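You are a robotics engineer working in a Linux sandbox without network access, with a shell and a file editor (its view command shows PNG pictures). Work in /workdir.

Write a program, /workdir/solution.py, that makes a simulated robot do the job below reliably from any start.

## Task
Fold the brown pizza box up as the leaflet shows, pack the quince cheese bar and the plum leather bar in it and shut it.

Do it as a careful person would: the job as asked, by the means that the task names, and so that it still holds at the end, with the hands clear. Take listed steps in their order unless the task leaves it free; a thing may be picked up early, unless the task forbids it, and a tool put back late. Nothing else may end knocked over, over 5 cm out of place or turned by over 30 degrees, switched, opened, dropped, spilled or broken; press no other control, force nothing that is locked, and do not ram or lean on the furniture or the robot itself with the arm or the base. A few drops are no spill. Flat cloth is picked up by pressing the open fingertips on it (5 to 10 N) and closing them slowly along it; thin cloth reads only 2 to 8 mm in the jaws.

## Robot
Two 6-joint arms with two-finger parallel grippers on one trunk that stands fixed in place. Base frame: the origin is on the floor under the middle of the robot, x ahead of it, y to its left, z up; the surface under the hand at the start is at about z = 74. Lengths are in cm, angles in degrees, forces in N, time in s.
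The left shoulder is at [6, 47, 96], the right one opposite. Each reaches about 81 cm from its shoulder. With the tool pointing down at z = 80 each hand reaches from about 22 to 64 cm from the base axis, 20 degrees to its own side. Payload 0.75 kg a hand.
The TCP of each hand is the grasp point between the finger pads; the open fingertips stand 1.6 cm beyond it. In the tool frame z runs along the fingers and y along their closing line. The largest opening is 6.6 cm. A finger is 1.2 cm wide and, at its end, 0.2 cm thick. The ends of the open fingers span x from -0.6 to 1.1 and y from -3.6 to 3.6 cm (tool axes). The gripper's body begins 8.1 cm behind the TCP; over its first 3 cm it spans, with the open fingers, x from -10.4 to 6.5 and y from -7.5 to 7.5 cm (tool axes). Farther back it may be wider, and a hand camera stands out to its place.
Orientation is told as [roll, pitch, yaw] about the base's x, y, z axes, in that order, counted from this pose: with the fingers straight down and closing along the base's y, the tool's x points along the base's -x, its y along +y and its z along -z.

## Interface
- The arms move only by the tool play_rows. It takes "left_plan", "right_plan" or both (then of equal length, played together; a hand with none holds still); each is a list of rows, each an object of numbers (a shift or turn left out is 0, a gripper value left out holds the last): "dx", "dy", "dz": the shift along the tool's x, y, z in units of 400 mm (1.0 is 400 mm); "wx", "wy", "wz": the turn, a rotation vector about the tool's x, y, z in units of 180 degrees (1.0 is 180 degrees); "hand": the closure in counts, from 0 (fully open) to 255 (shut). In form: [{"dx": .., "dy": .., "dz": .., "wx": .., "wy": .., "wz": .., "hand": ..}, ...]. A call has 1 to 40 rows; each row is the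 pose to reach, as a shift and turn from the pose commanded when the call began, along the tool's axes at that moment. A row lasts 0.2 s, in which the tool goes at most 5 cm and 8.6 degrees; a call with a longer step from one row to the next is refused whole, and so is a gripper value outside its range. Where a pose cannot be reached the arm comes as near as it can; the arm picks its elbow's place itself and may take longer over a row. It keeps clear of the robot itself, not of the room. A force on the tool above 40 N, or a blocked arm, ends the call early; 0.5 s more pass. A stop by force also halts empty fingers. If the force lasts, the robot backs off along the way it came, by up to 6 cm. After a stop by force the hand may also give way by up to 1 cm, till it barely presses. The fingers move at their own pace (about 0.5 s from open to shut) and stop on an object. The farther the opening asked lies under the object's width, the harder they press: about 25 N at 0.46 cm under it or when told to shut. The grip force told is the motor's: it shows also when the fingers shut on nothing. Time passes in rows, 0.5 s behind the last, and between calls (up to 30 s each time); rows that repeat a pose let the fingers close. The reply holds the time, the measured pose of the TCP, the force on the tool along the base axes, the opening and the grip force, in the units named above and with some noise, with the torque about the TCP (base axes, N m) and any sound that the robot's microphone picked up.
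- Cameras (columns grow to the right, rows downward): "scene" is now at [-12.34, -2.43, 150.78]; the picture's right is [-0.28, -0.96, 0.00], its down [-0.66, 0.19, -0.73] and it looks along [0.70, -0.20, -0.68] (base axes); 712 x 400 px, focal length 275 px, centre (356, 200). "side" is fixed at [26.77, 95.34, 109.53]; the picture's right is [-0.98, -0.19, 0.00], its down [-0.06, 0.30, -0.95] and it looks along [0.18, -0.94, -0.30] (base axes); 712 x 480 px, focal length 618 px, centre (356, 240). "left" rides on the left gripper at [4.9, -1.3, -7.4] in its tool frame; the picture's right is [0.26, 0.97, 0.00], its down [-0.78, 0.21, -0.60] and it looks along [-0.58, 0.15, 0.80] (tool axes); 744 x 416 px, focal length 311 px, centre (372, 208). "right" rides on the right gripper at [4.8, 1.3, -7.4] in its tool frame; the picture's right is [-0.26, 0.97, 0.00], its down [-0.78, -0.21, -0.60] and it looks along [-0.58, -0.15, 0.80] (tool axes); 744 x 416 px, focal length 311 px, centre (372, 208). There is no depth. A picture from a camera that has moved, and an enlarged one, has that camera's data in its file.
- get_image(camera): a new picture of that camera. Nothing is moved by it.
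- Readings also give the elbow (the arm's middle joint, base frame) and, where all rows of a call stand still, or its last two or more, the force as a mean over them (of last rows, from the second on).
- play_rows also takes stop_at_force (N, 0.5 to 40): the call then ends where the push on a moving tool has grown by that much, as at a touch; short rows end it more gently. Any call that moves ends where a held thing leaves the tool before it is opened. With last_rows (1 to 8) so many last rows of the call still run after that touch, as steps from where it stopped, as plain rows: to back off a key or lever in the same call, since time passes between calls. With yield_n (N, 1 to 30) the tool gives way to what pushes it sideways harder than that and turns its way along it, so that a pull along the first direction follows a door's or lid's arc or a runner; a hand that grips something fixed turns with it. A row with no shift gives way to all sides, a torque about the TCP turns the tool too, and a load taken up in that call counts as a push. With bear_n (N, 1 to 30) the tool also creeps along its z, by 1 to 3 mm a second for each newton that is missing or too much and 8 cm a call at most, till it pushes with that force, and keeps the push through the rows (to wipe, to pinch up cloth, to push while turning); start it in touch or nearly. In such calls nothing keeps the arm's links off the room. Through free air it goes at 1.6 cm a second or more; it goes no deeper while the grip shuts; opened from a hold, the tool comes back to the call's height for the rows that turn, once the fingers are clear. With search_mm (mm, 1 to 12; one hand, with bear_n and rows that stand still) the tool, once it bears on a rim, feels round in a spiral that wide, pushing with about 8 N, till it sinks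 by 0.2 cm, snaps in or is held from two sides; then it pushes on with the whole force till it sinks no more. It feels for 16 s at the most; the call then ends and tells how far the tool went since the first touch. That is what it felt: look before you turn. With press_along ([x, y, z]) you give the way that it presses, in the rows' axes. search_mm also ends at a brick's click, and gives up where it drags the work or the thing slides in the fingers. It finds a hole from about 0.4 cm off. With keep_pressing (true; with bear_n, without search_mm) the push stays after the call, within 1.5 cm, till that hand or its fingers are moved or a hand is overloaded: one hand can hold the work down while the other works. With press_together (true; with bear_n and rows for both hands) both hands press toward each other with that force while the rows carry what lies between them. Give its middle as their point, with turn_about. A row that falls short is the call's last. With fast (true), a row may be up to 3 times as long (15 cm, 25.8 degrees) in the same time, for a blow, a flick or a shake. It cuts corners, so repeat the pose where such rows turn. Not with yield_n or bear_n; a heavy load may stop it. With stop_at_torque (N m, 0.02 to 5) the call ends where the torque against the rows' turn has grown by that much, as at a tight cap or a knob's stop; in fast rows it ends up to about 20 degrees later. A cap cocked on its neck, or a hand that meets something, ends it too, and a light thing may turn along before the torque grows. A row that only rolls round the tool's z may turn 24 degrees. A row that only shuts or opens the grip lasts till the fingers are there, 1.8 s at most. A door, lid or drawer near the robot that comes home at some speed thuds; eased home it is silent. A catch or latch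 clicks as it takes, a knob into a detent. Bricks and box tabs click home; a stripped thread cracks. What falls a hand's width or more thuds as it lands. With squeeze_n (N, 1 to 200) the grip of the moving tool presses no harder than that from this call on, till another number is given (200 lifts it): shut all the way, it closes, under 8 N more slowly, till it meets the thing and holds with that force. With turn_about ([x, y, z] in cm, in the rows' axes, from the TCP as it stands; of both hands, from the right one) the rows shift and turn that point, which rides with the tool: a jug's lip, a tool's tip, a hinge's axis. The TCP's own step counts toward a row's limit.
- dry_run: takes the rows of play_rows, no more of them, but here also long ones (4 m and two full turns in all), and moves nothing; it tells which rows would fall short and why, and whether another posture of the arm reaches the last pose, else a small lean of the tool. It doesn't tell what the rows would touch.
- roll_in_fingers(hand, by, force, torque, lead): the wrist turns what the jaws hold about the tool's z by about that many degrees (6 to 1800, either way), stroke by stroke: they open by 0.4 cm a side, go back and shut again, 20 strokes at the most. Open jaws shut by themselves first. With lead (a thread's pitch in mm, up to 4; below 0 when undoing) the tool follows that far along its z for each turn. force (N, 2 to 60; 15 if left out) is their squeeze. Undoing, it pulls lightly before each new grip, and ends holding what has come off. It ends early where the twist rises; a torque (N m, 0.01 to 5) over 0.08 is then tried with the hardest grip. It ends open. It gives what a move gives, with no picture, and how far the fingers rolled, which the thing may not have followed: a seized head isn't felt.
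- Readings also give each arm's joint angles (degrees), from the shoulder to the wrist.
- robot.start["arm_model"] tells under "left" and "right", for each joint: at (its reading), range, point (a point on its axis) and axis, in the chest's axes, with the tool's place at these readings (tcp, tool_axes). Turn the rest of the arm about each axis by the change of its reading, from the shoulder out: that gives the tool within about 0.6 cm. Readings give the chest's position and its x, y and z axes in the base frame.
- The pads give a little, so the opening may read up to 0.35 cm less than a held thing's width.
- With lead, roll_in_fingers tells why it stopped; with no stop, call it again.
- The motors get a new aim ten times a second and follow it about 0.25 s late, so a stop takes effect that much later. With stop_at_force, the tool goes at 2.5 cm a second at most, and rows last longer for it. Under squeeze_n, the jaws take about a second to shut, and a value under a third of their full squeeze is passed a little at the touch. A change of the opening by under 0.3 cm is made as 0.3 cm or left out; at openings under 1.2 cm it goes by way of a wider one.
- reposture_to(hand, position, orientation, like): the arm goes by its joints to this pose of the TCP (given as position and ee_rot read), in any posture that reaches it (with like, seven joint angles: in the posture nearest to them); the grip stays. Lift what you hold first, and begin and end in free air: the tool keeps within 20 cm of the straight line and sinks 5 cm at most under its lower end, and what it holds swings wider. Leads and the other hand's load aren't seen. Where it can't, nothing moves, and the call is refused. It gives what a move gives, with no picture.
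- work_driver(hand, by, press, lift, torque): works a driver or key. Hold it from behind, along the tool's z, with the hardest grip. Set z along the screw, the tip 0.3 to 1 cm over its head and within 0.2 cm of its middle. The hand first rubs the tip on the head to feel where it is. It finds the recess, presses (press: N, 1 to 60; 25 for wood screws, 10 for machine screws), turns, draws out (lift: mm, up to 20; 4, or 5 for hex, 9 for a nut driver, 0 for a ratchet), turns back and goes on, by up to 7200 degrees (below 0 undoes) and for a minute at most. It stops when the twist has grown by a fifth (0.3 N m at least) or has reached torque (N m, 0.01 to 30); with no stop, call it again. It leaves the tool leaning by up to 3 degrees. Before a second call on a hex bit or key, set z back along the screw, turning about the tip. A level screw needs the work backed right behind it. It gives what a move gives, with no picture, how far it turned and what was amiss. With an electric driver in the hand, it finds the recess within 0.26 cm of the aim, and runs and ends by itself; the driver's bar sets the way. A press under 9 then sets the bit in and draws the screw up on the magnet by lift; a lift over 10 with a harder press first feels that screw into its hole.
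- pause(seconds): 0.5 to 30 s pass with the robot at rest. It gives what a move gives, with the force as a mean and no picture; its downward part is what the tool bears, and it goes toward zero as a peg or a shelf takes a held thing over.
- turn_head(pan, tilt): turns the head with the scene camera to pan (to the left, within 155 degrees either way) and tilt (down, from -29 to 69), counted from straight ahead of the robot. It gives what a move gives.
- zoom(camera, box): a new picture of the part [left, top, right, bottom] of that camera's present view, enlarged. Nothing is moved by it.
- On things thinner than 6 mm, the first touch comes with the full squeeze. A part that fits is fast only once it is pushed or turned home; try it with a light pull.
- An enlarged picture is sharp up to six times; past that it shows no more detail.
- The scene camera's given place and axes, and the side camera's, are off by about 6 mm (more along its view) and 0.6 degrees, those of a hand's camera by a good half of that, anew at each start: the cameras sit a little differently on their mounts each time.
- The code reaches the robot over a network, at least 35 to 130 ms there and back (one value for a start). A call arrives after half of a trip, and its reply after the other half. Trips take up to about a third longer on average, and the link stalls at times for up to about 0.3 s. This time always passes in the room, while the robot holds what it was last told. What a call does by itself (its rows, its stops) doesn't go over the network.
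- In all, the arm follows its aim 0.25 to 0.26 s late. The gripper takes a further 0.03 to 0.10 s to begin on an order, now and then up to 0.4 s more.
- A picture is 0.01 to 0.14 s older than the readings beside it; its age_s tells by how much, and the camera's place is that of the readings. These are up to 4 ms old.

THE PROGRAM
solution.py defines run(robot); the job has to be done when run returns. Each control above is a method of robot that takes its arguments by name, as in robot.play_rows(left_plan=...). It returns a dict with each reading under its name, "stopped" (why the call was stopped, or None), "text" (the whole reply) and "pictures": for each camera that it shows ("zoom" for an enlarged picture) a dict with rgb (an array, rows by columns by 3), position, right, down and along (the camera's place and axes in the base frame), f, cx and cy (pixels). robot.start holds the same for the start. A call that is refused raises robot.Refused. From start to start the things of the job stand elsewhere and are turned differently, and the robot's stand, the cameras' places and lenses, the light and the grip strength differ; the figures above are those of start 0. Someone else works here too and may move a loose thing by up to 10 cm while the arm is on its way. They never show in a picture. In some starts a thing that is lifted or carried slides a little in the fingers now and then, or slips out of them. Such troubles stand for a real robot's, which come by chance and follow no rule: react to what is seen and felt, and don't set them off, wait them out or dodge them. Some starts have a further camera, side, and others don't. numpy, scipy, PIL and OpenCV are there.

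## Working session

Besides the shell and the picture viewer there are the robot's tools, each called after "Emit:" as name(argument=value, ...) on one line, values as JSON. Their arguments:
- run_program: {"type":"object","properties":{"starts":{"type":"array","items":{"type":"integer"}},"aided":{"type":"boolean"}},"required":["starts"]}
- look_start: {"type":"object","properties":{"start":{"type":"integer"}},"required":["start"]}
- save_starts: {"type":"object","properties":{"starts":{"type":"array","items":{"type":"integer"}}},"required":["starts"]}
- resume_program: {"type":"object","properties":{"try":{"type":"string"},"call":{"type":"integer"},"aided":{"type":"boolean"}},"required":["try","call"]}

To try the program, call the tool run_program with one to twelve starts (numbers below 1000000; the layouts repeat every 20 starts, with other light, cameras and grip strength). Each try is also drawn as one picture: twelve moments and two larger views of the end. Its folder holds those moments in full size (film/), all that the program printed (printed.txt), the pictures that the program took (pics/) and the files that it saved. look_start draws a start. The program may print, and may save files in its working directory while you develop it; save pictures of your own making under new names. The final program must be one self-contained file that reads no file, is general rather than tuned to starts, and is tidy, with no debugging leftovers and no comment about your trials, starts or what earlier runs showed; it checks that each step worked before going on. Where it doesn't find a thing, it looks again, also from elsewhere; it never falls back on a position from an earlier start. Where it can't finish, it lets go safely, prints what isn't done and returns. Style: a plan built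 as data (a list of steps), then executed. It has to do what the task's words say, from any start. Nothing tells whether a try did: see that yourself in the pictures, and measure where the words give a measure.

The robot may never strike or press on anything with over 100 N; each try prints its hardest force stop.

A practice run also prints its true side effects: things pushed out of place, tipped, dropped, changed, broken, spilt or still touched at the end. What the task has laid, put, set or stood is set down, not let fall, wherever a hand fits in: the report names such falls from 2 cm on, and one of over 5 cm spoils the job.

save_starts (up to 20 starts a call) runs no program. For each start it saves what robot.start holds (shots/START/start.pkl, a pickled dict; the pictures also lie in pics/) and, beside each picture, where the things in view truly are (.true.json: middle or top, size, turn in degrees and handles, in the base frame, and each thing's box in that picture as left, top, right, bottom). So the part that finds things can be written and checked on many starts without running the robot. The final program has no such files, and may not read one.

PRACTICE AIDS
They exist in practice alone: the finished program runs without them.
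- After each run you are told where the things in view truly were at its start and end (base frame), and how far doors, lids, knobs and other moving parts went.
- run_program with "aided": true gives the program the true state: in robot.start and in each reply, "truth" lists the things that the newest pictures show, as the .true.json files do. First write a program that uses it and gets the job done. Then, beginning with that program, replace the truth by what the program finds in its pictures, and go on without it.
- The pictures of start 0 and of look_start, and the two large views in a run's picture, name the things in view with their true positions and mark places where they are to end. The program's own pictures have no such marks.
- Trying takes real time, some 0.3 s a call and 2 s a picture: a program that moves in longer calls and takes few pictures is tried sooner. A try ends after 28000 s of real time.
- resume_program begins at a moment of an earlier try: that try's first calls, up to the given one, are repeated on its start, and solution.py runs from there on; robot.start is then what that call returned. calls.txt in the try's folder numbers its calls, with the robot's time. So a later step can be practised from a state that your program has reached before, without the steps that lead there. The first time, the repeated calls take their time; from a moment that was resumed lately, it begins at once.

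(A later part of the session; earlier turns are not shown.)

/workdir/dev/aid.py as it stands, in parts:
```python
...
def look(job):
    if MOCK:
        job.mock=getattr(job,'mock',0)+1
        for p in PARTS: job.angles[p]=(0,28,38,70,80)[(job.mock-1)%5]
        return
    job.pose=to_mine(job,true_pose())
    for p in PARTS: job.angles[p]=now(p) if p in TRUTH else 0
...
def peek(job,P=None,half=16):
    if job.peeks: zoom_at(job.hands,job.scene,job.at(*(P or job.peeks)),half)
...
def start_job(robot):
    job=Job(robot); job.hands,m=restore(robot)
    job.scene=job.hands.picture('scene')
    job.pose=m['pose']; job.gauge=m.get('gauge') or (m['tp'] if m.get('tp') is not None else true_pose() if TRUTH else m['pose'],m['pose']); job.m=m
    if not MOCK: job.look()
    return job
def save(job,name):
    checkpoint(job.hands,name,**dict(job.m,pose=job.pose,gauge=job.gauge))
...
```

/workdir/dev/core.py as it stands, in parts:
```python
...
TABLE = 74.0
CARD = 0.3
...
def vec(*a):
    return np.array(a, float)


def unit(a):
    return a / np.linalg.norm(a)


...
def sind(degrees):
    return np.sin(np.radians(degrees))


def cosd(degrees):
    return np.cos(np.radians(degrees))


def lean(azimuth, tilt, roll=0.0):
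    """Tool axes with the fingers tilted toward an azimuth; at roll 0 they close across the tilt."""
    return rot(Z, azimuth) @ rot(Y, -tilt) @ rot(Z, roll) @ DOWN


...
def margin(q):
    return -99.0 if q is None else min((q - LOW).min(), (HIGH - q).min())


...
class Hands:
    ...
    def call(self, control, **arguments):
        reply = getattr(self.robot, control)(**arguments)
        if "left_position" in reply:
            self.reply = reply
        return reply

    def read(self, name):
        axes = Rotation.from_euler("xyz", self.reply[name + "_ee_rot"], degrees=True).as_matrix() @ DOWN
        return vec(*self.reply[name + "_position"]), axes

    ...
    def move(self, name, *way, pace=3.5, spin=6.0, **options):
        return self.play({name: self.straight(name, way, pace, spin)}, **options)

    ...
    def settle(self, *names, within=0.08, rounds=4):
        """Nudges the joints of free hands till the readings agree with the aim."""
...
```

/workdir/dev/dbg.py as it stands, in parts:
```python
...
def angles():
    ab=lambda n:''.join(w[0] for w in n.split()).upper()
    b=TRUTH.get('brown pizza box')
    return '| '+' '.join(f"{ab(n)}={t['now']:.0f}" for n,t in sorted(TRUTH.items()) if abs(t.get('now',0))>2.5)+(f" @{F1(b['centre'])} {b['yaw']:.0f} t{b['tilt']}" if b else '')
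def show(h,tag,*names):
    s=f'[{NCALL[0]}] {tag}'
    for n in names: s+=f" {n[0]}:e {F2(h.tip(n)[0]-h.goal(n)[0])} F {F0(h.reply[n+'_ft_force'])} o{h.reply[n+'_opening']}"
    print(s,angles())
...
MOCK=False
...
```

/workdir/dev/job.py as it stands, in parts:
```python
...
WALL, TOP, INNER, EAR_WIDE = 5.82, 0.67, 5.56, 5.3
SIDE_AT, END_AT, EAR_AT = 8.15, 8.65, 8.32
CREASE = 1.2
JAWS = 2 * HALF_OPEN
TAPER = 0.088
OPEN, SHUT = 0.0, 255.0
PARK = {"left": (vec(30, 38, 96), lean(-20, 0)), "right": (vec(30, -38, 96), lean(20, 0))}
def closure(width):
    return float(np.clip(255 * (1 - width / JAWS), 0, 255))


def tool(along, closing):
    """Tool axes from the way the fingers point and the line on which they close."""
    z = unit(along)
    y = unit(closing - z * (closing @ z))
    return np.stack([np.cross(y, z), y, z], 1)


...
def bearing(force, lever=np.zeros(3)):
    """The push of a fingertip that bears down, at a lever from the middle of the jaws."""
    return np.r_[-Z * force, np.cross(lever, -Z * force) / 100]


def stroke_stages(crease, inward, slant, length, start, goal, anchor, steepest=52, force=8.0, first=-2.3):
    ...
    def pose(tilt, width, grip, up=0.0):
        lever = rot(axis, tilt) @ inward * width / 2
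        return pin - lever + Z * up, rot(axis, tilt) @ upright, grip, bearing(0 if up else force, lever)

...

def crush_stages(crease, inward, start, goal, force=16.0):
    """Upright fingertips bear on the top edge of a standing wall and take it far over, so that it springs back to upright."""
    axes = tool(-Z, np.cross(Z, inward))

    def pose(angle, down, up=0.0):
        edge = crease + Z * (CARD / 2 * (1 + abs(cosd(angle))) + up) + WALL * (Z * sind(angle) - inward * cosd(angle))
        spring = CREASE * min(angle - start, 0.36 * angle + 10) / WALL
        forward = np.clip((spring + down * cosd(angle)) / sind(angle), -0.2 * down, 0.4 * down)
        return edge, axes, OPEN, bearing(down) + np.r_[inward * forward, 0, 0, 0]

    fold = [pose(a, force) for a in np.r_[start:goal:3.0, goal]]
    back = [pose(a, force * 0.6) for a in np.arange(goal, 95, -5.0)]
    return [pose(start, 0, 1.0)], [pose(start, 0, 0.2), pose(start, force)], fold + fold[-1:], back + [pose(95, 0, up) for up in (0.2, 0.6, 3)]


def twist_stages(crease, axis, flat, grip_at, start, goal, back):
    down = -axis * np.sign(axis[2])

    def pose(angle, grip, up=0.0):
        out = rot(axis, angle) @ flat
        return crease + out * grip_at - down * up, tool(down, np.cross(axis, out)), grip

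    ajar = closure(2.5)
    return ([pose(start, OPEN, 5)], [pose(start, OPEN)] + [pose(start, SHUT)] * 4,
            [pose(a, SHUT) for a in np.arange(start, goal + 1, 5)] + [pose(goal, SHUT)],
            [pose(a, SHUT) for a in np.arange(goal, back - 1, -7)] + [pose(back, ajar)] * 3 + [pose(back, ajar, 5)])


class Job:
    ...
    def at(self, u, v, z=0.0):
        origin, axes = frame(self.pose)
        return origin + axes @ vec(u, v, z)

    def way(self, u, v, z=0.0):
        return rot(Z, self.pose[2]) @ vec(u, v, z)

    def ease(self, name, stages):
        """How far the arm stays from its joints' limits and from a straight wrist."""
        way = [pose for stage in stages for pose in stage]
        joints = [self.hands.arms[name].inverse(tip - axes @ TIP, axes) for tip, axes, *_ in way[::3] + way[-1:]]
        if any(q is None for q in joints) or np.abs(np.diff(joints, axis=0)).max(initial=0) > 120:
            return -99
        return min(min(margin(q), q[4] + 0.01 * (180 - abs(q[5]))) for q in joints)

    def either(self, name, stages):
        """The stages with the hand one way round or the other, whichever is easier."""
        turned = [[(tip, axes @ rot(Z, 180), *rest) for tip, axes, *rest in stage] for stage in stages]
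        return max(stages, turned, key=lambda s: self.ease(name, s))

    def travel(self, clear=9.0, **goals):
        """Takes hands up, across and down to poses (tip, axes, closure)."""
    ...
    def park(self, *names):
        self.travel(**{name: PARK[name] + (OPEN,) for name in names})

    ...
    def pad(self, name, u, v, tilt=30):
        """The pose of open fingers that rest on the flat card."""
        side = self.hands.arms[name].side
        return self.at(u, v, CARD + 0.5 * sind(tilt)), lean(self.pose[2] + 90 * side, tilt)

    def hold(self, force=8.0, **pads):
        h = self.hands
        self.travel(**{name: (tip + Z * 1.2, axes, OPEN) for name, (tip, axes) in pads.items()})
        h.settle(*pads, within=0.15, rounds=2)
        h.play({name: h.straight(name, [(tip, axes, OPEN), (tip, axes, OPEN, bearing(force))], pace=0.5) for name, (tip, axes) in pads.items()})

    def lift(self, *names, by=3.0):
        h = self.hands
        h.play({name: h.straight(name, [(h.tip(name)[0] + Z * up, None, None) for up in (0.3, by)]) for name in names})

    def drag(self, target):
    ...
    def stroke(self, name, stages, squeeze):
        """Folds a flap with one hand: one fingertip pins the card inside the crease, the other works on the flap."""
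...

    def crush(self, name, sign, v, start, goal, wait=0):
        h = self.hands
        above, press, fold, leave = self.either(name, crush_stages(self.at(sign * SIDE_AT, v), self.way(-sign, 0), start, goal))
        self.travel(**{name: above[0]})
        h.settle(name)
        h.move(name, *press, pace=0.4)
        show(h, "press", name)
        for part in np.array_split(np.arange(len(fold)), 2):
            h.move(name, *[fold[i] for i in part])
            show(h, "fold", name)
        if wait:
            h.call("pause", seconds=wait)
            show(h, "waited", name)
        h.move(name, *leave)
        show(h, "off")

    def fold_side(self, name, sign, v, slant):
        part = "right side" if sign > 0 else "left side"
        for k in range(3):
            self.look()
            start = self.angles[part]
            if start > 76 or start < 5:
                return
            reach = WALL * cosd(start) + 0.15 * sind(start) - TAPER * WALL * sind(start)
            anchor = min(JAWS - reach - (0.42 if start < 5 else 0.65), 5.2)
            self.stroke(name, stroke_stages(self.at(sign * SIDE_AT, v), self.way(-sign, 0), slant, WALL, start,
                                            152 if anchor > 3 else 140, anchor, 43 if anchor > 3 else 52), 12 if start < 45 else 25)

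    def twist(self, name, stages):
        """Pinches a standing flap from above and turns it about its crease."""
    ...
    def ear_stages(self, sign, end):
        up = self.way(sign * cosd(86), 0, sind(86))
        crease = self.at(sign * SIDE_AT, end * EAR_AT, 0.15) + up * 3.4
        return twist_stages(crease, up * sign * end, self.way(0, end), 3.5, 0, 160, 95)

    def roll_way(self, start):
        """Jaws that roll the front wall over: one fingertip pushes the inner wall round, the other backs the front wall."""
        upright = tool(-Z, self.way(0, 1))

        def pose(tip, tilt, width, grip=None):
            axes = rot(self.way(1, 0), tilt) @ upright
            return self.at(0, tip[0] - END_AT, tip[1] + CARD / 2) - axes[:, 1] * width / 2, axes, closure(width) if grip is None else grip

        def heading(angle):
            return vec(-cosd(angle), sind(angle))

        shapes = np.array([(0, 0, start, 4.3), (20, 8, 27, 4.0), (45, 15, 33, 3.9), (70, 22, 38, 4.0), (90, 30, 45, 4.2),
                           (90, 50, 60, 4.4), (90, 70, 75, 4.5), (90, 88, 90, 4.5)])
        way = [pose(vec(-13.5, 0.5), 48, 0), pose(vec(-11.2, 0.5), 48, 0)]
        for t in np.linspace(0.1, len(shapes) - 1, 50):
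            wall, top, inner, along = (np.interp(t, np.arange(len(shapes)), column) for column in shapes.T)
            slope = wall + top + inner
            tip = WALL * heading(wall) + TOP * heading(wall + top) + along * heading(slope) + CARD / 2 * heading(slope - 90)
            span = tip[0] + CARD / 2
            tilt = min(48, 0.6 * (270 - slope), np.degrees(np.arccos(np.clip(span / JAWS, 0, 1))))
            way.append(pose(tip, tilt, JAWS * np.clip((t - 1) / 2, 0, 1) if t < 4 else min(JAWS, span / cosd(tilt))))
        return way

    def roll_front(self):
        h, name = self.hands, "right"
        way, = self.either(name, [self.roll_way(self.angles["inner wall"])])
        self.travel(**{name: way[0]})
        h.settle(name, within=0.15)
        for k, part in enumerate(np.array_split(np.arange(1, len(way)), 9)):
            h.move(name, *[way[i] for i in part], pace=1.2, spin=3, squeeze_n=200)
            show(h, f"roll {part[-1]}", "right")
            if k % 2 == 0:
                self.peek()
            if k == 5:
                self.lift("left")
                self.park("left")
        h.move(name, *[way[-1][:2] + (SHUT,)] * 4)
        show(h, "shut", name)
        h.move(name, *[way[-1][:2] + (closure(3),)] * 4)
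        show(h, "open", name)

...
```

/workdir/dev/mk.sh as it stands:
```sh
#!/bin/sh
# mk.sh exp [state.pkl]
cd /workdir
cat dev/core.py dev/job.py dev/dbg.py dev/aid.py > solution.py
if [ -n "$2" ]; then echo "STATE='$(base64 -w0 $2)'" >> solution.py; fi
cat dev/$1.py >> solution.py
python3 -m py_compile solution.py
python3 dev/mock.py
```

Emit:
resume_program(try="031_start0", call=117, aided=true)

```text
start 0: the program ran to its end; ended at 325 s after 50 calls; force stops 0; side effects: none; picture: runs/036_start0/film.png
truly, at the start (base frame, cm): brown pizza box middle [42.2, 10.4, 74.1], turned -10.0 degrees; quince cheese bar middle [37.3, -24.0, 74.8], turned -64.0 degrees; brown pizza box inside top [42.2, 10.5, 74.3], turned -10.0 degrees; plum leather bar middle [63.2, -18.3, 74.8], turned -99.0 degrees; brown pizza box left front ear middle [29.3, 1.3, 74.1], turned to -0.0 degrees (shut 90.0, open 0.0); brown pizza box left side middle [31.3, 12.3, 74.1], turned to -0.0 degrees (shut 90.0, open 0.0); brown pizza box inner wall middle [39.0, -7.4, 74.1], turned to -0.0 degrees (shut 90.0, open 0.0); brown pizza box front wall middle [40.1, -1.0, 74.1], turned to -0.0 degrees (shut 90.0, open 0.0); brown pizza box wall top middle [39.5, -4.2, 74.1], turned to -0.0 degrees (shut 90.0, open 0.0); brown pizza box left back ear middle [33.3, 23.4, 74.1], turned to 0.0 degrees (shut 90.0, open 0.0); brown pizza box back wall middle [44.2, 21.8, 74.1], turned to -0.0 degrees (shut 90.0, open 0.0); brown pizza box right front ear middle [51.0, -2.7, 74.1], turned to -0.0 degrees (shut 90.0, open 0.0); brown pizza box right side middle [53.1, 8.4, 74.1], turned to -0.0 degrees (shut 90.0, open 0.0); brown pizza box left lid wing middle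 [36.5, 34.8, 74.1], turned to 0.0 degrees (shut 90.0, open 0.0); brown pizza box right back ear middle [55.0, 19.5, 74.1], turned to 0.0 degrees (shut 90.0, open 0.0)
truly, at the end (base frame, cm): brown pizza box middle [38.0, 0.0, 74.1], turned 1.0 degrees; quince cheese bar middle [50.8, -29.0, 74.8], turned -91.0 degrees; brown pizza box inside top [38.0, 0.1, 74.3], turned 1.0 degrees; plum leather bar middle [63.2, -18.3, 74.8], turned -99.0 degrees; brown pizza box right side middle [46.2, 0.1, 77.1], turned to 88.4 degrees (shut 90.0, open 0.0); brown pizza box right back ear middle [46.7, 11.3, 77.0], turned to -14.6 degrees (shut 90.0, open 0.0); brown pizza box back wall middle [37.7, 11.5, 74.1], turned to 0.0 degrees (shut 90.0, open 0.0); brown pizza box right front ear middle [47.2, -11.0, 77.0], turned to -14.4 degrees (shut 90.0, open 0.0); brown pizza box front wall middle [38.3, -11.6, 74.2], turned to 0.0 degrees (shut 90.0, open 0.0); brown pizza box left side middle [26.9, -0.3, 74.2], turned to 0.7 degrees (shut 90.0, open 0.0); brown pizza box left back ear middle [26.7, 10.9, 74.2], turned to 0.3 degrees (shut 90.0, open 0.0); brown pizza box right lid wing middle [47.4, 23.2, 74.2], turned to 0.1 degrees (shut 90.0, open 0.0); brown pizza box wall top middle [38.3, -14.9, 74.2], turned to 0.0 degrees (shut 90.0, open 0.0); brown pizza box lid middle [37.4, 22.6, 74.1], turned to -0.0 degrees (shut 90.0, open 0.0); brown pizza box inner wall middle [38.4, -18.1, 74.2], turned to -0.0 degrees (shut 90.0, open 0.0); brown pizza box left front ear middle [27.2, -11.6, 74.2], turned to 0.7 degrees (shut 90.0, open 0.0)
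truly, parts that move: brown pizza box left front ear turns from 90 (shut) to 0 (open) degrees: -0 at the start, -0 to 0.7 on the way, 0.7 at the end; brown pizza box left side turns from 90 (shut) to 0 (open) degrees: -0 at the start, -0 to 0.7 on the way, 0.7 at the end; brown pizza box inner wall turns from 90 (shut) to 0 (open) degrees: -0 at the start, -0 to -0 on the way, -0 at the end; brown pizza box front wall turns from 90 (shut) to 0 (open) degrees: -0 at the start, -0 to 0.1 on the way, 0 at the end; brown pizza box wall top turns from 90 (shut) to 0 (open) degrees: -0 at the start, -0 to -0 on the way, 0 at the end; brown pizza box left back ear turns from 90 (shut) to 0 (open) degrees: 0 at the start, 0 to 0.4 on the way, 0.3 at the end; brown pizza box back wall turns from 90 (shut) to 0 (open) degrees: -0 at the start, -0 to -0 on the way, 0 at the end; brown pizza box right front ear turns from 90 (shut) to 0 (open) degrees: -0 at the start, -29.8 to -0 on the way, -14.4 at the end
[126] press l:e -0.72,-0.18,-0.01 F 10,-5,25 o6.6 | RS=84 @34.7,2.1,74.1 1 t0
[127] fold l:e -1.82,-0.49,-1.29 F 10,-15,1 o6.6 | RS=135 @35.0,1.8,74.1 0 t0
[128] fold l:e -0.32,-0.10,-0.29 F 9,-12,5 o6.6 | RBE=-9 RFE=-8 RS=141 @34.8,2.1,74.1 1 t0
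[129] off | RS=82 @34.9,2.1,74.2 0 t0
[136] press l:e -0.60,-0.12,-0.04 F -3,8,22 o6.6 | RS=88 @34.8,2.1,74.1 0 t0
[137] fold l:e -1.06,-0.11,-1.08 F 8,-12,2 o6.59 | RS=133 @35.5,2.1,74.1 0 t0
[138] fold l:e 0.33,0.23,-0.27 F 10,-13,5 o6.6 | RBE=-8 RFE=-8 RS=140 @35.4,2.3,74.1 0 t0
[139] waited l:e 0.18,0.31,-0.32 F 3,-3,5 o6.6 | RBE=-11 RFE=-11 RS=141 @35.4,2.4,74.1 0 t0
[140] off | RS=84 @35.3,2.0,74.2 -1 t0
[145] press l:e -0.56,0.03,-0.06 F 9,-7,24 o6.53 | RS=87 @35.3,2.0,74.1 -1 t0
[146] fold l:e -0.78,0.16,-0.77 F 6,-11,5 o6.59 | RS=131 @35.8,2.0,74.1 -1 t0
[147] fold l:e 0.65,0.26,0.17 F 2,-3,21 o6.57 | RBE=-14 RFE=-14 RS=144 @36.0,2.1,74.1 -1 t0
[148] off | RBE=-5 RFE=-5 RS=85 @35.9,1.2,74.2 0 t0
[153] press l:e -0.32,0.08,-0.10 F 12,-9,23 o6.54 | RBE=-5 RFE=-5 RS=86 @35.9,1.2,74.1 0 t0
[154] fold l:e -0.57,0.31,-1.08 F 10,-15,2 o6.6 | RBE=-6 RFE=-5 RS=138 @36.8,1.3,74.1 0 t0
[155] fold l:e 1.06,0.41,0.61 F -2,-1,28 o6.47 | RBE=-22 RFE=-22 RS=147 @36.8,1.4,74.1 0 t0
[156] off | RBE=-10 RFE=-10 RS=87 @36.9,0.5,74.2 0 t0
[163] press l:e -0.05,-0.06,-0.06 F 11,-10,23 o6.55 | RBE=-10 RFE=-10 RS=87 @36.9,0.5,74.1 0 t0
[164] fold l:e 0.37,0.48,-0.66 F 6,-9,4 o6.59 | RBE=-10 RFE=-10 RS=136 @38.2,0.8,74.1 1 t0
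[165] fold l:e 1.75,0.46,1.19 F -3,0,32 o6.42 | RBE=-30 RFE=-30 RS=150 @38.2,0.8,74.1 1 t0
[166] off | RBE=-15 RFE=-14 RS=88 @38.0,0.0,74.1 1 t0
```

```bash
cd /workdir
python3 - <<'E'
s=open('dev/job.py').read()
s=s.replace("CREASE = 1.2","CREASE = 0.8")
s=s.replace("fold = [pose(a, force) for a in np.r_[start:goal:3.0, goal]]","fold = [pose(a, np.interp(a, (125, goal), (13, force))) for a in np.r_[start:goal:3.0, goal]]")
s=s.replace("pose(start, force)], fold + fold[-1:], back","pose(start, 13)], fold + fold[-1:], back").replace("force * 0.6) for a in np.arange(goal, 95","9) for a in np.arange(goal, 95").replace("start, goal, force=16.0","start, goal, force=25.0")
s=s.replace("(70, 22, 38, 4.0), (90, 30, 45, 4.2),\n                           (90, 50, 60, 4.4), (90, 70, 75, 4.5)","(66, 22, 38, 4.0), (80, 33, 48, 4.2),\n                           (84, 52, 60, 4.4), (88, 70, 75, 4.5)")
open('dev/job.py','w').write(s)
E
cat > dev/y1.py <<'E'
def run(robot):
    job=start_job(robot); h=job.hands; job.peeks=None
    job.park('right')
    job.look(); job.crush('left',1,4.5,78 if MOCK else job.angles['right side'],150,5)
    job.park('left')
    job.look(); job.crush('right',-1,-3,78 if MOCK else job.angles['left side'],150,5)
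    job.look(); job.hold(right=job.pad('right',0,-16))
    for sign in(1,-1):
        job.look(); job.twist('left',job.ear_stages(sign,1)); job.peek()
    job.lift('right'); job.look()
    job.hold(left=job.pad('left',0,18))
    for sign in(1,-1):
        job.look(); job.twist('right',job.ear_stages(sign,-1)); job.peek()
    job.lift('left'); job.park('left'); job.look()
    save(job,'ears')
    job.stroke('right',stroke_stages(job.at(0,-15.14),job.way(0,1),0,INNER,0,60,0.15,45),10)
    job.look(); job.travel(right=(job.at(0,-22,6),lean(90,30),OPEN),left=(job.at(0,4,9),lean(-90,30),OPEN))
    job.hold(left=job.pad('left',0,3)); job.look()
    save(job,'iw'); job.peeks=(0,-8,4)
    if MOCK: job.angles['inner wall']=19
    job.roll_front()
    save(job,'front')
E
sh dev/mk.sh y1 runs/033_start0/state_near.pkl
```

```text
MOCK: body low/near right [29.3 -2.9 85.1] [ 18.5 -10.1  94.3]
MOCK: body low/near right [29.1 -3.2 82.7] [ 18.4 -10.3  91.9]
MOCK: body low/near right [28.9 -3.4 82. ] [ 18.2 -10.3  91.1]
MOCK: body low/near right [28.9 -3.4 82. ] [ 18.2 -10.3  91.1]
MOCK: body low/near right [28.9 -3.4 81.7] [ 18.2 -10.4  90.8]
MOCK: body low/near right [28.9 -3.4 81.4] [ 18.2 -10.4  90.6]
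... 7 in all
mock ok
```

Emit:
resume_program(try="033_start0", call=183, aided=true)

```text
start 0: the program crashed; ended at 464 s after 52 calls; force stops 1, the hardest at 40 N; side effects: sweets box lid is still touched; sweets box right front ear is still touched; picture: runs/037_start0/film.png
truly, at the start (base frame, cm): brown pizza box middle [42.2, 10.4, 74.1], turned -10.0 degrees; quince cheese bar middle [37.3, -24.0, 74.8], turned -64.0 degrees; brown pizza box inside top [42.2, 10.5, 74.3], turned -10.0 degrees; plum leather bar middle [63.2, -18.3, 74.8], turned -99.0 degrees; brown pizza box left front ear middle [29.3, 1.3, 74.1], turned to -0.0 degrees (shut 90.0, open 0.0); brown pizza box left side middle [31.3, 12.3, 74.1], turned to -0.0 degrees (shut 90.0, open 0.0); brown pizza box inner wall middle [39.0, -7.4, 74.1], turned to -0.0 degrees (shut 90.0, open 0.0); brown pizza box front wall middle [40.1, -1.0, 74.1], turned to -0.0 degrees (shut 90.0, open 0.0); brown pizza box wall top middle [39.5, -4.2, 74.1], turned to -0.0 degrees (shut 90.0, open 0.0); brown pizza box left back ear middle [33.3, 23.4, 74.1], turned to 0.0 degrees (shut 90.0, open 0.0); brown pizza box back wall middle [44.2, 21.8, 74.1], turned to -0.0 degrees (shut 90.0, open 0.0); brown pizza box right front ear middle [51.0, -2.7, 74.1], turned to -0.0 degrees (shut 90.0, open 0.0); brown pizza box right side middle [53.1, 8.4, 74.1], turned to -0.0 degrees (shut 90.0, open 0.0); brown pizza box left lid wing middle [36.5, 34.8, 74.1], turned to 0.0 degrees (shut 90.0, open 0.0); brown pizza box right back ear middle [55.0, 19.5, 74.1], turned to 0.0 degrees (shut 90.0, open 0.0)
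truly, at the end (base frame, cm): brown pizza box middle [40.4, -0.5, 74.2], turned 2.0 degrees; quince cheese bar middle [50.8, -29.0, 74.8], turned -91.0 degrees; brown pizza box inside top [40.4, -0.3, 74.3], turned 2.0 degrees; plum leather bar middle [63.2, -18.3, 74.8], turned -99.0 degrees; brown pizza box right front ear middle [49.1, -11.4, 77.0], turned to 0.3 degrees (shut 90.0, open 0.0); brown pizza box lid middle [39.5, 22.1, 74.1], turned to 0.8 degrees (shut 90.0, open 0.0); brown pizza box back wall middle [39.9, 11.1, 74.2], turned to -1.0 degrees (shut 90.0, open 0.0); brown pizza box front wall middle [40.8, -12.1, 74.1], turned to 0.3 degrees (shut 90.0, open 0.0); brown pizza box wall top middle [40.9, -15.3, 74.2], turned to 0.3 degrees (shut 90.0, open 0.0); brown pizza box right back ear middle [45.5, 8.6, 77.3], turned to 78.5 degrees (shut 90.0, open 0.0); brown pizza box left lid wing middle [29.5, 22.1, 74.2], turned to 0.6 degrees (shut 90.0, open 0.0); brown pizza box left back ear middle [34.5, 8.0, 77.4], turned to 81.4 degrees (shut 90.0, open 0.0); brown pizza box right lid wing middle [49.5, 22.8, 74.2], turned to 0.1 degrees (shut 90.0, open 0.0); brown pizza box inner wall middle [41.1, -18.5, 74.2], turned to 0.4 degrees (shut 90.0, open 0.0); brown pizza box right side middle [48.7, -0.2, 77.1], turned to 86.4 degrees (shut 90.0, open 0.0); brown pizza box lid flap middle [39.1, 32.7, 74.2], turned to 0.4 degrees (shut 90.0, open 0.0)
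truly, parts that move: brown pizza box left front ear turns from 90 (shut) to 0 (open) degrees: -0 at the start, -16.8 to 1.7 on the way, -3.8 at the end; brown pizza box left side turns from 90 (shut) to 0 (open) degrees: -0 at the start, -0 to 144 on the way, 83.6 at the end; brown pizza box inner wall turns from 90 (shut) to 0 (open) degrees: -0 at the start, -0 to 0.8 on the way, 0.4 at the end; brown pizza box front wall turns from 90 (shut) to 0 (open) degrees: -0 at the start, -1.6 to 0.3 on the way, 0.3 at the end; brown pizza box wall top turns from 90 (shut) to 0 (open) degrees: -0 at the start, -0.1 to 0.9 on the way, 0.3 at the end; brown pizza box left back ear turns from 90 (shut) to 0 (open) degrees: 0 at the start, -16.9 to 153.7 on the way, 81.4 at the end; brown pizza box back wall turns from 90 (shut) to 0 (open) degrees: -0 at the start, -1 to 0.3 on the way, -1 at the end; brown pizza box right front ear turns from 90 (shut) to 0 (open) degrees: -0 at the start, -66.4 to 0.3 on the way, 0.3 at the end
22 o6.6 | LS=79 RBE=-67 RFE=-66 RS=160 @39.6,0.8,74.1 -1 t0
[201] off | LS=79 RBE=-34 RFE=-34 RS=92 @39.0,-0.4,74.2 -1 t0
[207] press r:e 0.58,-0.17,0.01 F -5,-1,19 o6.55 | LS=84 RBE=-34 RFE=-34 RS=92 @39.0,-0.4,74.2 -1 t0
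[208] fold r:e -0.06,-0.37,-0.97 F 2,0,7 o6.57 | LS=132 RBE=-34 RFE=-34 RS=92 @37.6,-0.6,74.1 -2 t0
  [209] TEXT stopped in row 12 (right hand): the force on the tool passed its limit at 40 N (the readings are fro
[209] fold r:e 0.00,0.00,0.00 F 6,8,3 o6.59 | LBE=-17 LFE=-17 LS=144 RBE=-34 RFE=-34 RS=92 @37.3,-0.3,74.1 -3 t0
[210] waited r:e 0.04,0.11,0.16 F -4,-8,3 o6.58 | LBE=-14 LFE=-13 LS=142 RBE=-34 RFE=-34 RS=92 @37.4,-0.2,74.1 -3 t0
[211] off | LBE=-4 LFE=-4 LS=83 RBE=-34 RFE=-34 RS=92 @40.6,-0.5,74.2 2 t0
[218] pinch l:e -0.11,0.02,-0.28 F 4,-2,6 o0.2 | LBE=-4 LFE=-4 LS=83 RFE=-34 RS=87 @40.5,-0.5,74.2 2 t0
[219] top l:e -0.41,0.14,-0.12 F -20,21,5 o0.36 r:e 0.10,-0.10,0.14 F -2,1,16 o6.55 | LBE=-4 LFE=-4 LS=83 RBE=149 RFE=-34 RS=80 @40.4,-0.5,74.2 2 t0
[220] off | LBE=-4 LFE=-4 LS=83 RBE=79 RFE=-34 RS=84 @40.4,-0.5,74.2 2 t0
[223] pinch l:e -0.16,0.10,-0.15 F -1,2,3 o0.2 | LFE=-4 LS=85 RBE=79 RFE=-34 RS=84 @40.4,-0.5,74.2 2 t0
[224] top l:e 0.16,-0.02,-0.07 F 10,-18,-7 o0.25 r:e 0.08,-0.07,0.15 F -1,0,18 o6.55 | LBE=154 LFE=-4 LS=83 RBE=79 RFE=-34 RS=84 @40.4,-0.5,74.2 2 t0
[225] off | LBE=81 LFE=-4 LS=84 RBE=79 RFE=-34 RS=84 @40.4,-0.5,74.2 2 t0
[235] pinch r:e 0.01,-0.02,-0.04 F 11,8,5 o0.2 | LBE=81 LFE=-4 LS=84 RBE=78 RS=86 @40.4,-0.5,74.2 2 t0
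Traceback (most recent call last):
  File "solution.py", line 1017, in run
    job.look(); job.twist('right',job.ear_stages(sign,-1)); job.peek()
                ~~~~~~~~~^^^^^^^^^^^^^^^^^^^^^^^^^^^^^^^^^
  File "solution.py", line 845, in twist
    h.move(name, *fold)
    ~~~~~~^^^^^^^^^^^^^
  File "solution.py", line 280, in move
    return self.play({name: self.straight(name, way, pace, spin)}, **options)
                            ~~~~~~~~~~~~~^^^^^^^^^^^^^^^^^^^^^^^
  File "solution.py", line 241, in straight
    q = arm.motors_at(tip0 + (tip - tip0) * t, axes0 @ turn(swing * t), q)
  File "solution.py", line 136, in motors_at
    raise Failed(f"the {self.name} hand does not reach {np.round(tip, 1)}")
<run_path>.Failed: the right hand does not reach [47.6 -4.8 77.6]
```

```bash
cd /workdir
python3 - <<'E'
s=open('dev/job.py').read()
old=s[s.index('def crush_stages('):s.index('def twist_stages(')]
new='''def edge_of(inward, angle):
    """Where a wall's top edge is, seen from the table under its crease."""
    return Z * CARD / 2 * (1 + abs(cosd(angle))) + WALL * (Z * sind(angle) - inward * cosd(angle))


def topple_stages(crease, inward, start, goal=136, force=6.0):
    """Upright fingertips bear on the top edge of a standing wall and take it over."""
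    axes = tool(-Z, np.cross(Z, inward))

    def pose(angle, down, up=0.0):
        forward = np.interp(angle, (70, 100, 130), (0.4, 0.25, 0))
        return crease + edge_of(inward, angle) + Z * up, axes, OPEN, bearing(down) + np.r_[inward * forward * down, 0, 0, 0]

    return [pose(start, 0, 1.0)], [pose(start, 0, 0.2), pose(start, force)] + [pose(a, force) for a in np.r_[start:goal:4.0, goal]]


def corner_stages(corner, along, inward, start, goal, back=70, reach=3.1):
    """Upright jaws fold a flap at the end of a standing wall: one finger pushes it round, the other backs the wall from outside."""
    def pose(angle, up=0.0):
        normal = -along * sind(angle) - inward * cosd(angle)
        backer = along * reach - inward * CARD / 2
        pusher = (inward * sind(angle) - along * cosd(angle)) * reach + normal * CARD / 2
        middle = corner + (backer + pusher) / 2 + unit(normal - inward) * 0.9 + Z * up
        return middle, tool(-Z, pusher - backer), closure(np.linalg.norm(pusher - backer))

    def wide(up):
        return pose(back, up)[:2] + (OPEN,)

    return ([pose(start, 4.0)], [pose(start)] + [pose(a) for a in np.r_[start:goal:7.0, goal, goal, goal]],
            [pose(a) for a in np.arange(goal, back, -12.0)] + [wide(0), wide(4.0)])


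'''
s=s.replace(old,new).replace("CREASE = 0.8\n","")
old=s[s.index('    def crush(self'):s.index('    def fold_side(self')]
new='''    def crush(self, name, sign, v, start, goal):
        """Takes a side so far over that it springs back to upright."""
        h, inward = self.hands, self.way(-sign, 0)
        above, fold = self.either(name, topple_stages(self.at(sign * SIDE_AT, v), inward, start))
        self.travel(**{name: above[0]})
        h.settle(name)
        h.move(name, *fold, pace=0.6)
        show(h, "toppled", name)
        low = edge_of(inward, goal)[2] + TABLE
        for force in np.arange(9, 34, 3.0):
            tip = h.tip(name)[0]
            if tip[2] < low + 0.05 or np.linalg.norm(h.reply[name + "_ft_force"]) > 31:
                break
            h.move(name, (tip + inward * 0.2 - Z * min(0.3, tip[2] - low), None, OPEN, bearing(force)))
            show(h, f"{force} z{h.tip(name)[0][2] - low:.2f}", name)
        h.call("pause", seconds=5)
        tip = h.tip(name)[0]
        reached = 180 - np.degrees(np.arcsin(np.clip((tip[2] - TABLE - CARD) / WALL, 0, 1)))
        back = [tip + edge_of(inward, a) - edge_of(inward, reached) for a in np.r_[reached:96:-6.0, 96]]
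        h.move(name, *[(p, None, OPEN, bearing(2)) for p in back], *[(back[-1] + Z * up, None, OPEN) for up in (0.4, 3)])
        show(h, f"off {reached:.0f}")

    def fold_ear(self, name, sign, end, start, goal):
        h = self.hands
        corner = self.at(sign * (SIDE_AT - 0.1), end * EAR_AT, 4.2)
        above, fold, leave = self.either(name, corner_stages(corner, self.way(0, -end), self.way(-sign, 0), start, goal))
        self.travel(**{name: above[0]})
        h.settle(name, within=0.15)
        for part in np.array_split(np.arange(len(fold)), 2):
            h.move(name, *[fold[i] for i in part], pace=1.5, squeeze_n=25)
            show(h, "ear", name)
        h.move(name, *leave, pace=2)
        show(h, "off")

'''
s=s.replace(old,new)
s=s.replace('''        return min(min(margin(q), q[4] + 0.01 * (180 - abs(q[5]))) for q in joints)''','''        near = min((tip + BODY @ axes.T)[:, 0].min() for tip, axes, *_ in way)
        return min(10 * (near - GUARD), *(min(margin(q), q[4] + 0.01 * (180 - abs(q[5]))) for q in joints))''')
s=s.replace("OPEN, SHUT =","GUARD = 18.7\nBODY = np.array([(-10.8, 0, -12.6), (6.1, 0, -9.6), (1.1, 7.5, -9.7), (1.1, -7.5, -9.7), (-3.4, 7.5, -12.6), (-3.4, -7.5, -12.6)])\nOPEN, SHUT =")
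open('dev/job.py','w').write(s)
E
cat > dev/y1.py <<'E'
def run(robot):
    job=start_job(robot); h=job.hands; job.peeks=None
    job.park('right')
    job.look(); job.crush('left',1,4.5,78 if MOCK else job.angles['right side'],151)
    job.park('left')
    job.look(); job.crush('right',-1,-3,78 if MOCK else job.angles['left side'],151)
    job.look()
    if abs(job.pose[0]-37)>1.2: job.drag(vec(36.5,0,0)); job.look()
    save(job,'sides')
    job.hold(14,right=job.pad('right',0,-13))
    for sign in(1,-1):
        job.look(); job.fold_ear('left',sign,1,-50,164)
    job.lift('right'); job.look()
    job.hold(14,left=job.pad('left',0,13))
    for sign in(1,-1):
        job.look(); job.fold_ear('right',sign,-1,-50,164)
    job.lift('left'); job.park('left'); job.look()
    save(job,'ears')
E
sh dev/mk.sh y1 runs/033_start0/state_near.pkl
```

```text
mock ok
```

Emit:
resume_program(try="033_start0", call=183, aided=true)

```text
start 0: the program ran to its end; ended at 495 s after 70 calls; force stops 0; side effects: none; picture: runs/038_start0/film.png
truly, at the start (base frame, cm): brown pizza box middle [42.2, 10.4, 74.1], turned -10.0 degrees; quince cheese bar middle [37.3, -24.0, 74.8], turned -64.0 degrees; brown pizza box inside top [42.2, 10.5, 74.3], turned -10.0 degrees; plum leather bar middle [63.2, -18.3, 74.8], turned -99.0 degrees; brown pizza box left front ear middle [29.3, 1.3, 74.1], turned to -0.0 degrees (shut 90.0, open 0.0); brown pizza box left side middle [31.3, 12.3, 74.1], turned to -0.0 degrees (shut 90.0, open 0.0); brown pizza box inner wall middle [39.0, -7.4, 74.1], turned to -0.0 degrees (shut 90.0, open 0.0); brown pizza box front wall middle [40.1, -1.0, 74.1], turned to -0.0 degrees (shut 90.0, open 0.0); brown pizza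 box wall top middle [39.5, -4.2, 74.1], turned to -0.0 degrees (shut 90.0, open 0.0); brown pizza box left back ear middle [33.3, 23.4, 74.1], turned to 0.0 degrees (shut 90.0, open 0.0); brown pizza box back wall middle [44.2, 21.8, 74.1], turned to -0.0 degrees (shut 90.0, open 0.0); brown pizza box right front ear middle [51.0, -2.7, 74.1], turned to -0.0 degrees (shut 90.0, open 0.0); brown pizza box right side middle [53.1, 8.4, 74.1], turned to -0.0 degrees (shut 90.0, open 0.0); brown pizza box left lid wing middle [36.5, 34.8, 74.1], turned to 0.0 degrees (shut 90.0, open 0.0); brown pizza box right back ear middle [55.0, 19.5, 74.1], turned to 0.0 degrees (shut 90.0, open 0.0)
truly, at the end (base frame, cm): brown pizza box middle [37.6, 0.6, 74.2], turned -2.0 degrees; quince cheese bar middle [50.8, -29.0, 74.8], turned -91.0 degrees; brown pizza box inside top [37.6, 0.8, 74.3], turned -2.0 degrees; plum leather bar middle [63.2, -18.3, 74.8], turned -99.0 degrees; brown pizza box left front ear middle [30.4, -8.0, 78.0], turned to 78.1 degrees (shut 90.0, open 0.0); brown pizza box left side middle [28.2, 1.0, 76.8], turned to 63.3 degrees (shut 90.0, open 0.0); brown pizza box front wall middle [37.2, -10.9, 74.2], turned to 0.0 degrees (shut 90.0, open 0.0); brown pizza box wall top middle [37.1, -14.2, 74.2], turned to 1.2 degrees (shut 90.0, open 0.0); brown pizza box right front ear middle [44.1, -8.5, 78.0], turned to 78.5 degrees (shut 90.0, open 0.0); brown pizza box inner wall middle [36.9, -17.4, 74.2], turned to 0.1 degrees (shut 90.0, open 0.0); brown pizza box left back ear middle [31.1, 9.8, 78.0], turned to 79.2 degrees (shut 90.0, open 0.0); brown pizza box right side middle [47.0, 0.3, 76.8], turned to 64.3 degrees (shut 90.0, open 0.0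); brown pizza box back wall middle [38.1, 12.2, 74.2], turned to -0.0 degrees (shut 90.0, open 0.0); brown pizza box lid flap middle [38.9, 33.8, 74.2], turned to 0.4 degrees (shut 90.0, open 0.0); brown pizza box right back ear middle [47.5, 11.5, 76.8], turned to -0.0 degrees (shut 90.0, open 0.0); brown pizza box left lid wing middle [28.6, 24.0, 74.2], turned to 0.6 degrees (shut 90.0, open 0.0)
truly, parts that move: brown pizza box left front ear turns from 90 (shut) to 0 (open) degrees: -0 at the start, -0.4 to 150.1 on the way, 78.1 at the end; brown pizza box left side turns from 90 (shut) to 0 (open) degrees: -0 at the start, -0 to 79.4 on the way, 63.3 at the end; brown pizza box inner wall turns from 90 (shut) to 0 (open) degrees: -0 at the start, -0 to 0.1 on the way, 0.1 at the end; brown pizza box front wall turns from 90 (shut) to 0 (open) degrees: -0 at the start, -0.1 to 0.6 on the way, 0 at the end; brown pizza box wall top turns from 90 (shut) to 0 (open) degrees: -0 at the start, -0 to 1.5 on the way, 1.2 at the end; brown pizza box left back ear turns from 90 (shut) to 0 (open) degrees: 0 at the start, -0.4 to 148.7 on the way, 79.2 at the end; brown pizza box back wall turns from 90 (shut) to 0 (open) degrees: -0 at the start, -1.4 to -0 on the way, -0 at the end; brown pizza box right front ear turns from 90 (shut) to 0 (open) degrees: -0 at the start, -5.9 to 148 on the way, 78.5 at the end
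[197] toppled l:e -0.33,0.12,-0.03 F 13,-15,1 o6.6 | LS=79 RS=136 @38.5,0.2,74.1 -1 t0
[198] 9.0 z0.98 l:e -0.15,0.16,0.11 F 10,-12,3 o6.58 | LS=79 RBE=-3 RFE=-3 RS=138 @38.3,0.3,74.1 -1 t0
[199] 12.0 z0.80 l:e -0.12,0.13,0.12 F 11,-14,4 o6.6 | LS=79 RBE=-6 RFE=-6 RS=140 @38.2,0.4,74.1 -1 t0
[200] 15.0 z-0.03 l:e -0.62,0.62,-0.53 F -2,3,3 o6.58 | LS=79 RS=86 @38.1,0.5,74.2 -1 t0
[202] off 154 | LS=79 RS=81 @38.1,0.5,74.2 -1 t0
[210] toppled r:e 0.01,-0.27,-0.74 F -4,-7,3 o6.55 | LS=79 RS=81 @37.9,0.6,74.2 -1 t0
[211] 9.0 z-0.82 r:e -0.22,-0.56,-0.97 F -1,0,5 o6.55 | LS=79 RS=81 @37.9,0.6,74.2 -1 t0
[213] off 162 | LS=78 RS=81 @37.9,0.6,74.2 -1 t0
== checkpoint sides at call 213 t=398.6
[222] ear l:e 0.44,-0.62,1.44 F 14,-14,3 o5.62 | LS=78 RS=73 @37.9,0.6,74.1 -1 t0
[223] ear l:e 0.20,-1.04,1.67 F -8,8,11 o1.17 | LS=78 RS=83 @37.9,0.6,74.1 -1 t0
[224] off | LS=78 RS=66 @37.9,0.6,74.2 -1 t0
[229] ear l:e 0.46,0.08,0.10 F -5,8,3 o5.66 | LBE=70 LS=75 RS=66 @37.9,0.6,74.2 -1 t0
[230] ear l:e -0.30,-0.42,-0.09 F 7,-17,-3 o1.29 | LBE=149 LS=72 RS=66 @38.0,0.6,74.3 -1 t1
[231] off | LBE=79 LS=66 RS=66 @38.0,0.6,74.2 -1 t0
[240] ear r:e -0.32,0.93,1.10 F -11,-10,11 o5.43 | LBE=79 LS=66 RFE=79 RS=79 @37.9,0.6,74.1 -1 t0
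[241] ear r:e -0.14,0.21,0.06 F -12,-10,1 o1.2 | LBE=79 LS=66 RFE=148 RS=74 @37.7,0.5,74.2 -2 t0
[242] off | LBE=79 LS=66 RFE=79 RS=64 @37.7,0.5,74.2 -2 t0
[247] ear r:e 0.40,-0.09,0.19 F -5,-9,4 o5.54 | LBE=79 LFE=70 LS=74 RFE=79 RS=64 @37.7,0.5,74.2 -2 t0
[248] ear r:e -0.31,0.45,-0.23 F 6,13,0 o1.26 | LBE=79 LFE=150 LS=70 RFE=78 RS=64 @37.7,0.5,74.3 -2 t0
[249] off | LBE=79 LFE=78 LS=63 RFE=78 RS=64 @37.7,0.5,74.2 -2 t0
== checkpoint ears at call 253 t=494.5
```

```bash
cd /workdir
python3 - <<'E'
s=open('dev/job.py').read()
old=s[s.index('        shapes = np.array([(0, 0, start'):s.index('    def roll_front(self):')]
new='''        shapes = np.array([(0, 0, start, 4.3), (20, 8, 27, 4.0), (50, 9, 30, 4.0), (85, 8, 28, 4.0), (93, 22, 38, 4.1), (83, 36, 50, 4.2),
                           (73, 45, 58, 4.3), (76, 55, 66, 4.4), (84, 68, 76, 4.5), (90, 88, 90, 4.5)])
        way = [pose(vec(-13.5, 0.5), 48, 0), pose(vec(-11.2, 0.5), 48, 0)]
        for t in np.arange(0.125, len(shapes) - 0.99, 0.125):
            wall, top, inner, along = (np.interp(t, np.arange(len(shapes)), column) for column in shapes.T)
            slope = wall + top + inner
            tip = WALL * heading(wall) + TOP * heading(wall + top) + along * heading(slope) + CARD / 2 * heading(slope - 90)
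            tilt = min(np.interp(t, (2, 4), (48, 36)), 0.6 * (270 - slope))
            span = (tip @ heading(wall + 90) + CARD / 2 + np.interp(t, (4, 6, 7), (1.5, 0.4, 0))) / max(heading(180 - tilt) @ heading(wall + 90), 0.1)
            way.append(pose(tip, tilt, min(span, JAWS * np.clip((t - 1) / 2, 0, 1))))
        return way

'''
s=s.replace(old,new)
s=s.replace("np.array_split(np.arange(1, len(way)), 9)","np.array_split(np.arange(1, len(way)), 12)").replace("            if k % 2 == 0:\n                self.peek()\n            if k == 5:","            if k > 5:\n                self.peek()\n            if k == 7:")
open('dev/job.py','w').write(s)
E
cat > dev/y1.py <<'E'
def run(robot):
    job=start_job(robot); h=job.hands; job.peeks=(0,-8,4)
    if MOCK: job.angles['inner wall']=14
    job.roll_front()
    save(job,'front')
E
sh dev/mk.sh y1 runs/035_start0/state_iw.pkl
```

```text
mock ok
```

Emit:
resume_program(try="035_start0", call=244, aided=true)

```text
start 0: the program ran to its end; ended at 511 s after 32 calls; force stops 0; side effects: sweets box inner is still touched; picture: runs/039_start0/film.png
truly, at the start (base frame, cm): brown pizza box middle [42.2, 10.4, 74.1], turned -10.0 degrees; quince cheese bar middle [37.3, -24.0, 74.8], turned -64.0 degrees; brown pizza box inside top [42.2, 10.5, 74.3], turned -10.0 degrees; plum leather bar middle [63.2, -18.3, 74.8], turned -99.0 degrees; brown pizza box left front ear middle [29.3, 1.3, 74.1], turned to -0.0 degrees (shut 90.0, open 0.0); brown pizza box left side middle [31.3, 12.3, 74.1], turned to -0.0 degrees (shut 90.0, open 0.0); brown pizza box inner wall middle [39.0, -7.4, 74.1], turned to -0.0 degrees (shut 90.0, open 0.0); brown pizza box front wall middle [40.1,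 -1.0, 74.1], turned to -0.0 degrees (shut 90.0, open 0.0); brown pizza box wall top middle [39.5, -4.2, 74.1], turned to -0.0 degrees (shut 90.0, open 0.0); brown pizza box left back ear middle [33.3, 23.4, 74.1], turned to 0.0 degrees (shut 90.0, open 0.0); brown pizza box back wall middle [44.2, 21.8, 74.1], turned to -0.0 degrees (shut 90.0, open 0.0); brown pizza box right front ear middle [51.0, -2.7, 74.1], turned to -0.0 degrees (shut 90.0, open 0.0); brown pizza box right side middle [53.1, 8.4, 74.1], turned to -0.0 degrees (shut 90.0, open 0.0); brown pizza box left lid wing middle [36.5, 34.8, 74.1], turned to 0.0 degrees (shut 90.0, open 0.0); brown pizza box right back ear middle [55.0, 19.5, 74.1], turned to 0.0 degrees (shut 90.0, open 0.0)
truly, at the end (base frame, cm): brown pizza box middle [39.6, 1.2, 74.1], turned -3.0 degrees; quince cheese bar middle [50.8, -29.0, 74.8], turned -91.0 degrees; brown pizza box inside top [39.6, 1.3, 74.3], turned -3.0 degrees; plum leather bar middle [63.2, -18.3, 74.8], turned -99.0 degrees; brown pizza box wall top middle [39.2, -7.4, 80.3], turned to 21.7 degrees (shut 90.0, open 0.0); brown pizza box inner wall middle [39.3, -5.3, 78.5], turned to 115.7 degrees (shut 90.0, open 0.0); brown pizza box front wall middle [39.2, -7.5, 77.1], turned to 89.6 degrees (shut 90.0, open 0.0); brown pizza box right front ear middle [44.7, -7.4, 77.3], turned to 89.5 degrees (shut 90.0, open 0.0); brown pizza box left front ear middle [33.7, -6.9, 77.3], turned to 89.6 degrees (shut 90.0, open 0.0); brown pizza box right side middle [48.0, 0.8, 77.1], turned to 84.2 degrees (shut 90.0, open 0.0); brown pizza box left side middle [31.2, 1.6, 77.1], turned to 84.3 degrees (shut 90.0, open 0.0); brown pizza box right back ear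 middle [45.6, 9.6, 77.3], turned to 82.5 degrees (shut 90.0, open 0.0); brown pizza box left back ear middle [34.5, 10.2, 77.3], turned to 81.0 degrees (shut 90.0, open 0.0); brown pizza box back wall middle [40.2, 12.7, 74.2], turned to 0.2 degrees (shut 90.0, open 0.0); brown pizza box lid flap middle [41.2, 34.3, 74.2], turned to 0.4 degrees (shut 90.0, open 0.0); brown pizza box left lid wing middle [30.8, 24.6, 74.2], turned to 0.6 degrees (shut 90.0, open 0.0)
truly, parts that move: brown pizza box left front ear turns from 90 (shut) to 0 (open) degrees: -0 at the start, -0 to 102.6 on the way, 89.6 at the end; brown pizza box left side turns from 90 (shut) to 0 (open) degrees: -0 at the start, -0 to 84.3 on the way, 84.3 at the end; brown pizza box inner wall turns from 90 (shut) to 0 (open) degrees: -0 at the start, -0 to 117.8 on the way, 115.7 at the end; brown pizza box front wall turns from 90 (shut) to 0 (open) degrees: -0 at the start, -0 to 93 on the way, 89.6 at the end; brown pizza box wall top turns from 90 (shut) to 0 (open) degrees: -0 at the start, -1.4 to 21.7 on the way, 21.7 at the end; brown pizza box left back ear turns from 90 (shut) to 0 (open) degrees: 0 at the start, 0 to 81.4 on the way, 81 at the end; brown pizza box back wall turns from 90 (shut) to 0 (open) degrees: -0 at the start, -1.3 to 0.2 on the way, 0.2 at the end; brown pizza box right front ear turns from 90 (shut) to 0 (open) degrees: -0 at the start, -0 to 101.2 on the way, 89.5 at the end
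[253] roll 7 r:e 0.09,-0.46,-0.24 F 1,-4,-7 o0.0 | FW=6 IW=33 LBE=81 LFE=80 LS=78 RBE=83 RFE=79 RS=78 WT=11 @38.7,0.1,74.1 -2 t0
[254] roll 13 r:e 0.15,-0.49,-0.25 F -2,-4,-8 o1.66 | FW=25 IW=36 LBE=81 LFE=80 LS=78 RBE=83 RFE=79 RS=78 WT=13 @38.7,0.1,74.1 -2 t0
[255] roll 19 r:e 0.24,-0.42,-0.18 F 0,-2,-7 o4.12 | FW=55 IW=30 LBE=81 LFE=80 LS=78 RBE=83 RFE=79 RS=77 WT=10 @38.7,0.1,74.1 -2 t0
[256] roll 25 r:e 0.37,-0.26,0.02 F -8,-8,3 o5.1 | FW=84 IW=27 LBE=81 LFE=88 LS=77 RBE=83 RFE=88 RS=75 WT=8 @38.7,0.2,74.1 -2 t0
[257] roll 31 r:e 0.35,-0.15,0.33 F -8,-8,6 o6.34 | FW=92 IW=35 LBE=81 LFE=98 LS=77 RBE=83 RFE=97 RS=75 WT=12 @38.7,0.2,74.1 -2 t0
[258] roll 37 r:e 0.36,0.14,0.52 F -0,0,8 o6.4 | FW=93 IW=45 LBE=81 LFE=103 LS=77 RBE=83 RFE=101 RS=75 WT=15 @38.7,0.2,74.1 -2 t0
[259] roll 43 r:e 0.37,0.50,0.77 F 2,2,9 o6.41 | FW=91 IW=55 LBE=81 LFE=94 LS=76 RBE=83 RFE=97 RS=75 WT=14 @38.7,0.2,74.1 -2 t0
[261] roll 49 r:e 0.41,0.61,0.87 F 3,4,8 o5.67 | FW=86 IW=69 LBE=81 LFE=88 LS=77 RBE=83 RFE=88 RS=76 WT=12 @38.7,0.2,74.1 -2 t0
[267] roll 55 r:e 0.37,0.76,1.18 F -4,-5,10 o5.28 | FW=91 IW=81 LBE=81 LFE=97 LS=77 RBE=83 RFE=97 RS=77 WT=8 @38.7,0.1,74.1 -2 t0
[269] roll 61 r:e 0.82,0.97,2.39 F -8,-10,24 o4.73 | FW=92 IW=85 LBE=81 LFE=99 LS=78 RBE=83 RFE=99 RS=78 WT=7 @39.1,0.5,74.1 -2 t0
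[271] roll 67 r:e 1.22,1.70,3.57 F -12,-13,30 o3.91 | FW=92 IW=92 LBE=81 LFE=98 LS=80 RBE=83 RFE=98 RS=80 WT=5 @39.6,1.1,74.1 -3 t0
[273] roll 73 r:e 1.23,2.35,4.23 F -11,-11,33 o3.41 | FW=91 IW=106 LBE=81 LFE=94 LS=81 RBE=83 RFE=94 RS=81 @39.6,1.1,74.1 -3 t0
[275] shut r:e 1.21,1.90,3.43 F -7,-6,27 o2.48 | FW=90 IW=118 LBE=81 LFE=90 LS=83 RBE=82 RFE=90 RS=83 WT=10 @39.6,1.2,74.2 -3 t0
[276] open r:e 1.15,1.72,2.66 F 0,2,20 o3.16 | FW=90 IW=116 LBE=81 LFE=90 LS=84 RBE=82 RFE=90 RS=84 WT=21 @39.6,1.2,74.1 -3 t0
== checkpoint front at call 276 t=510.7
```

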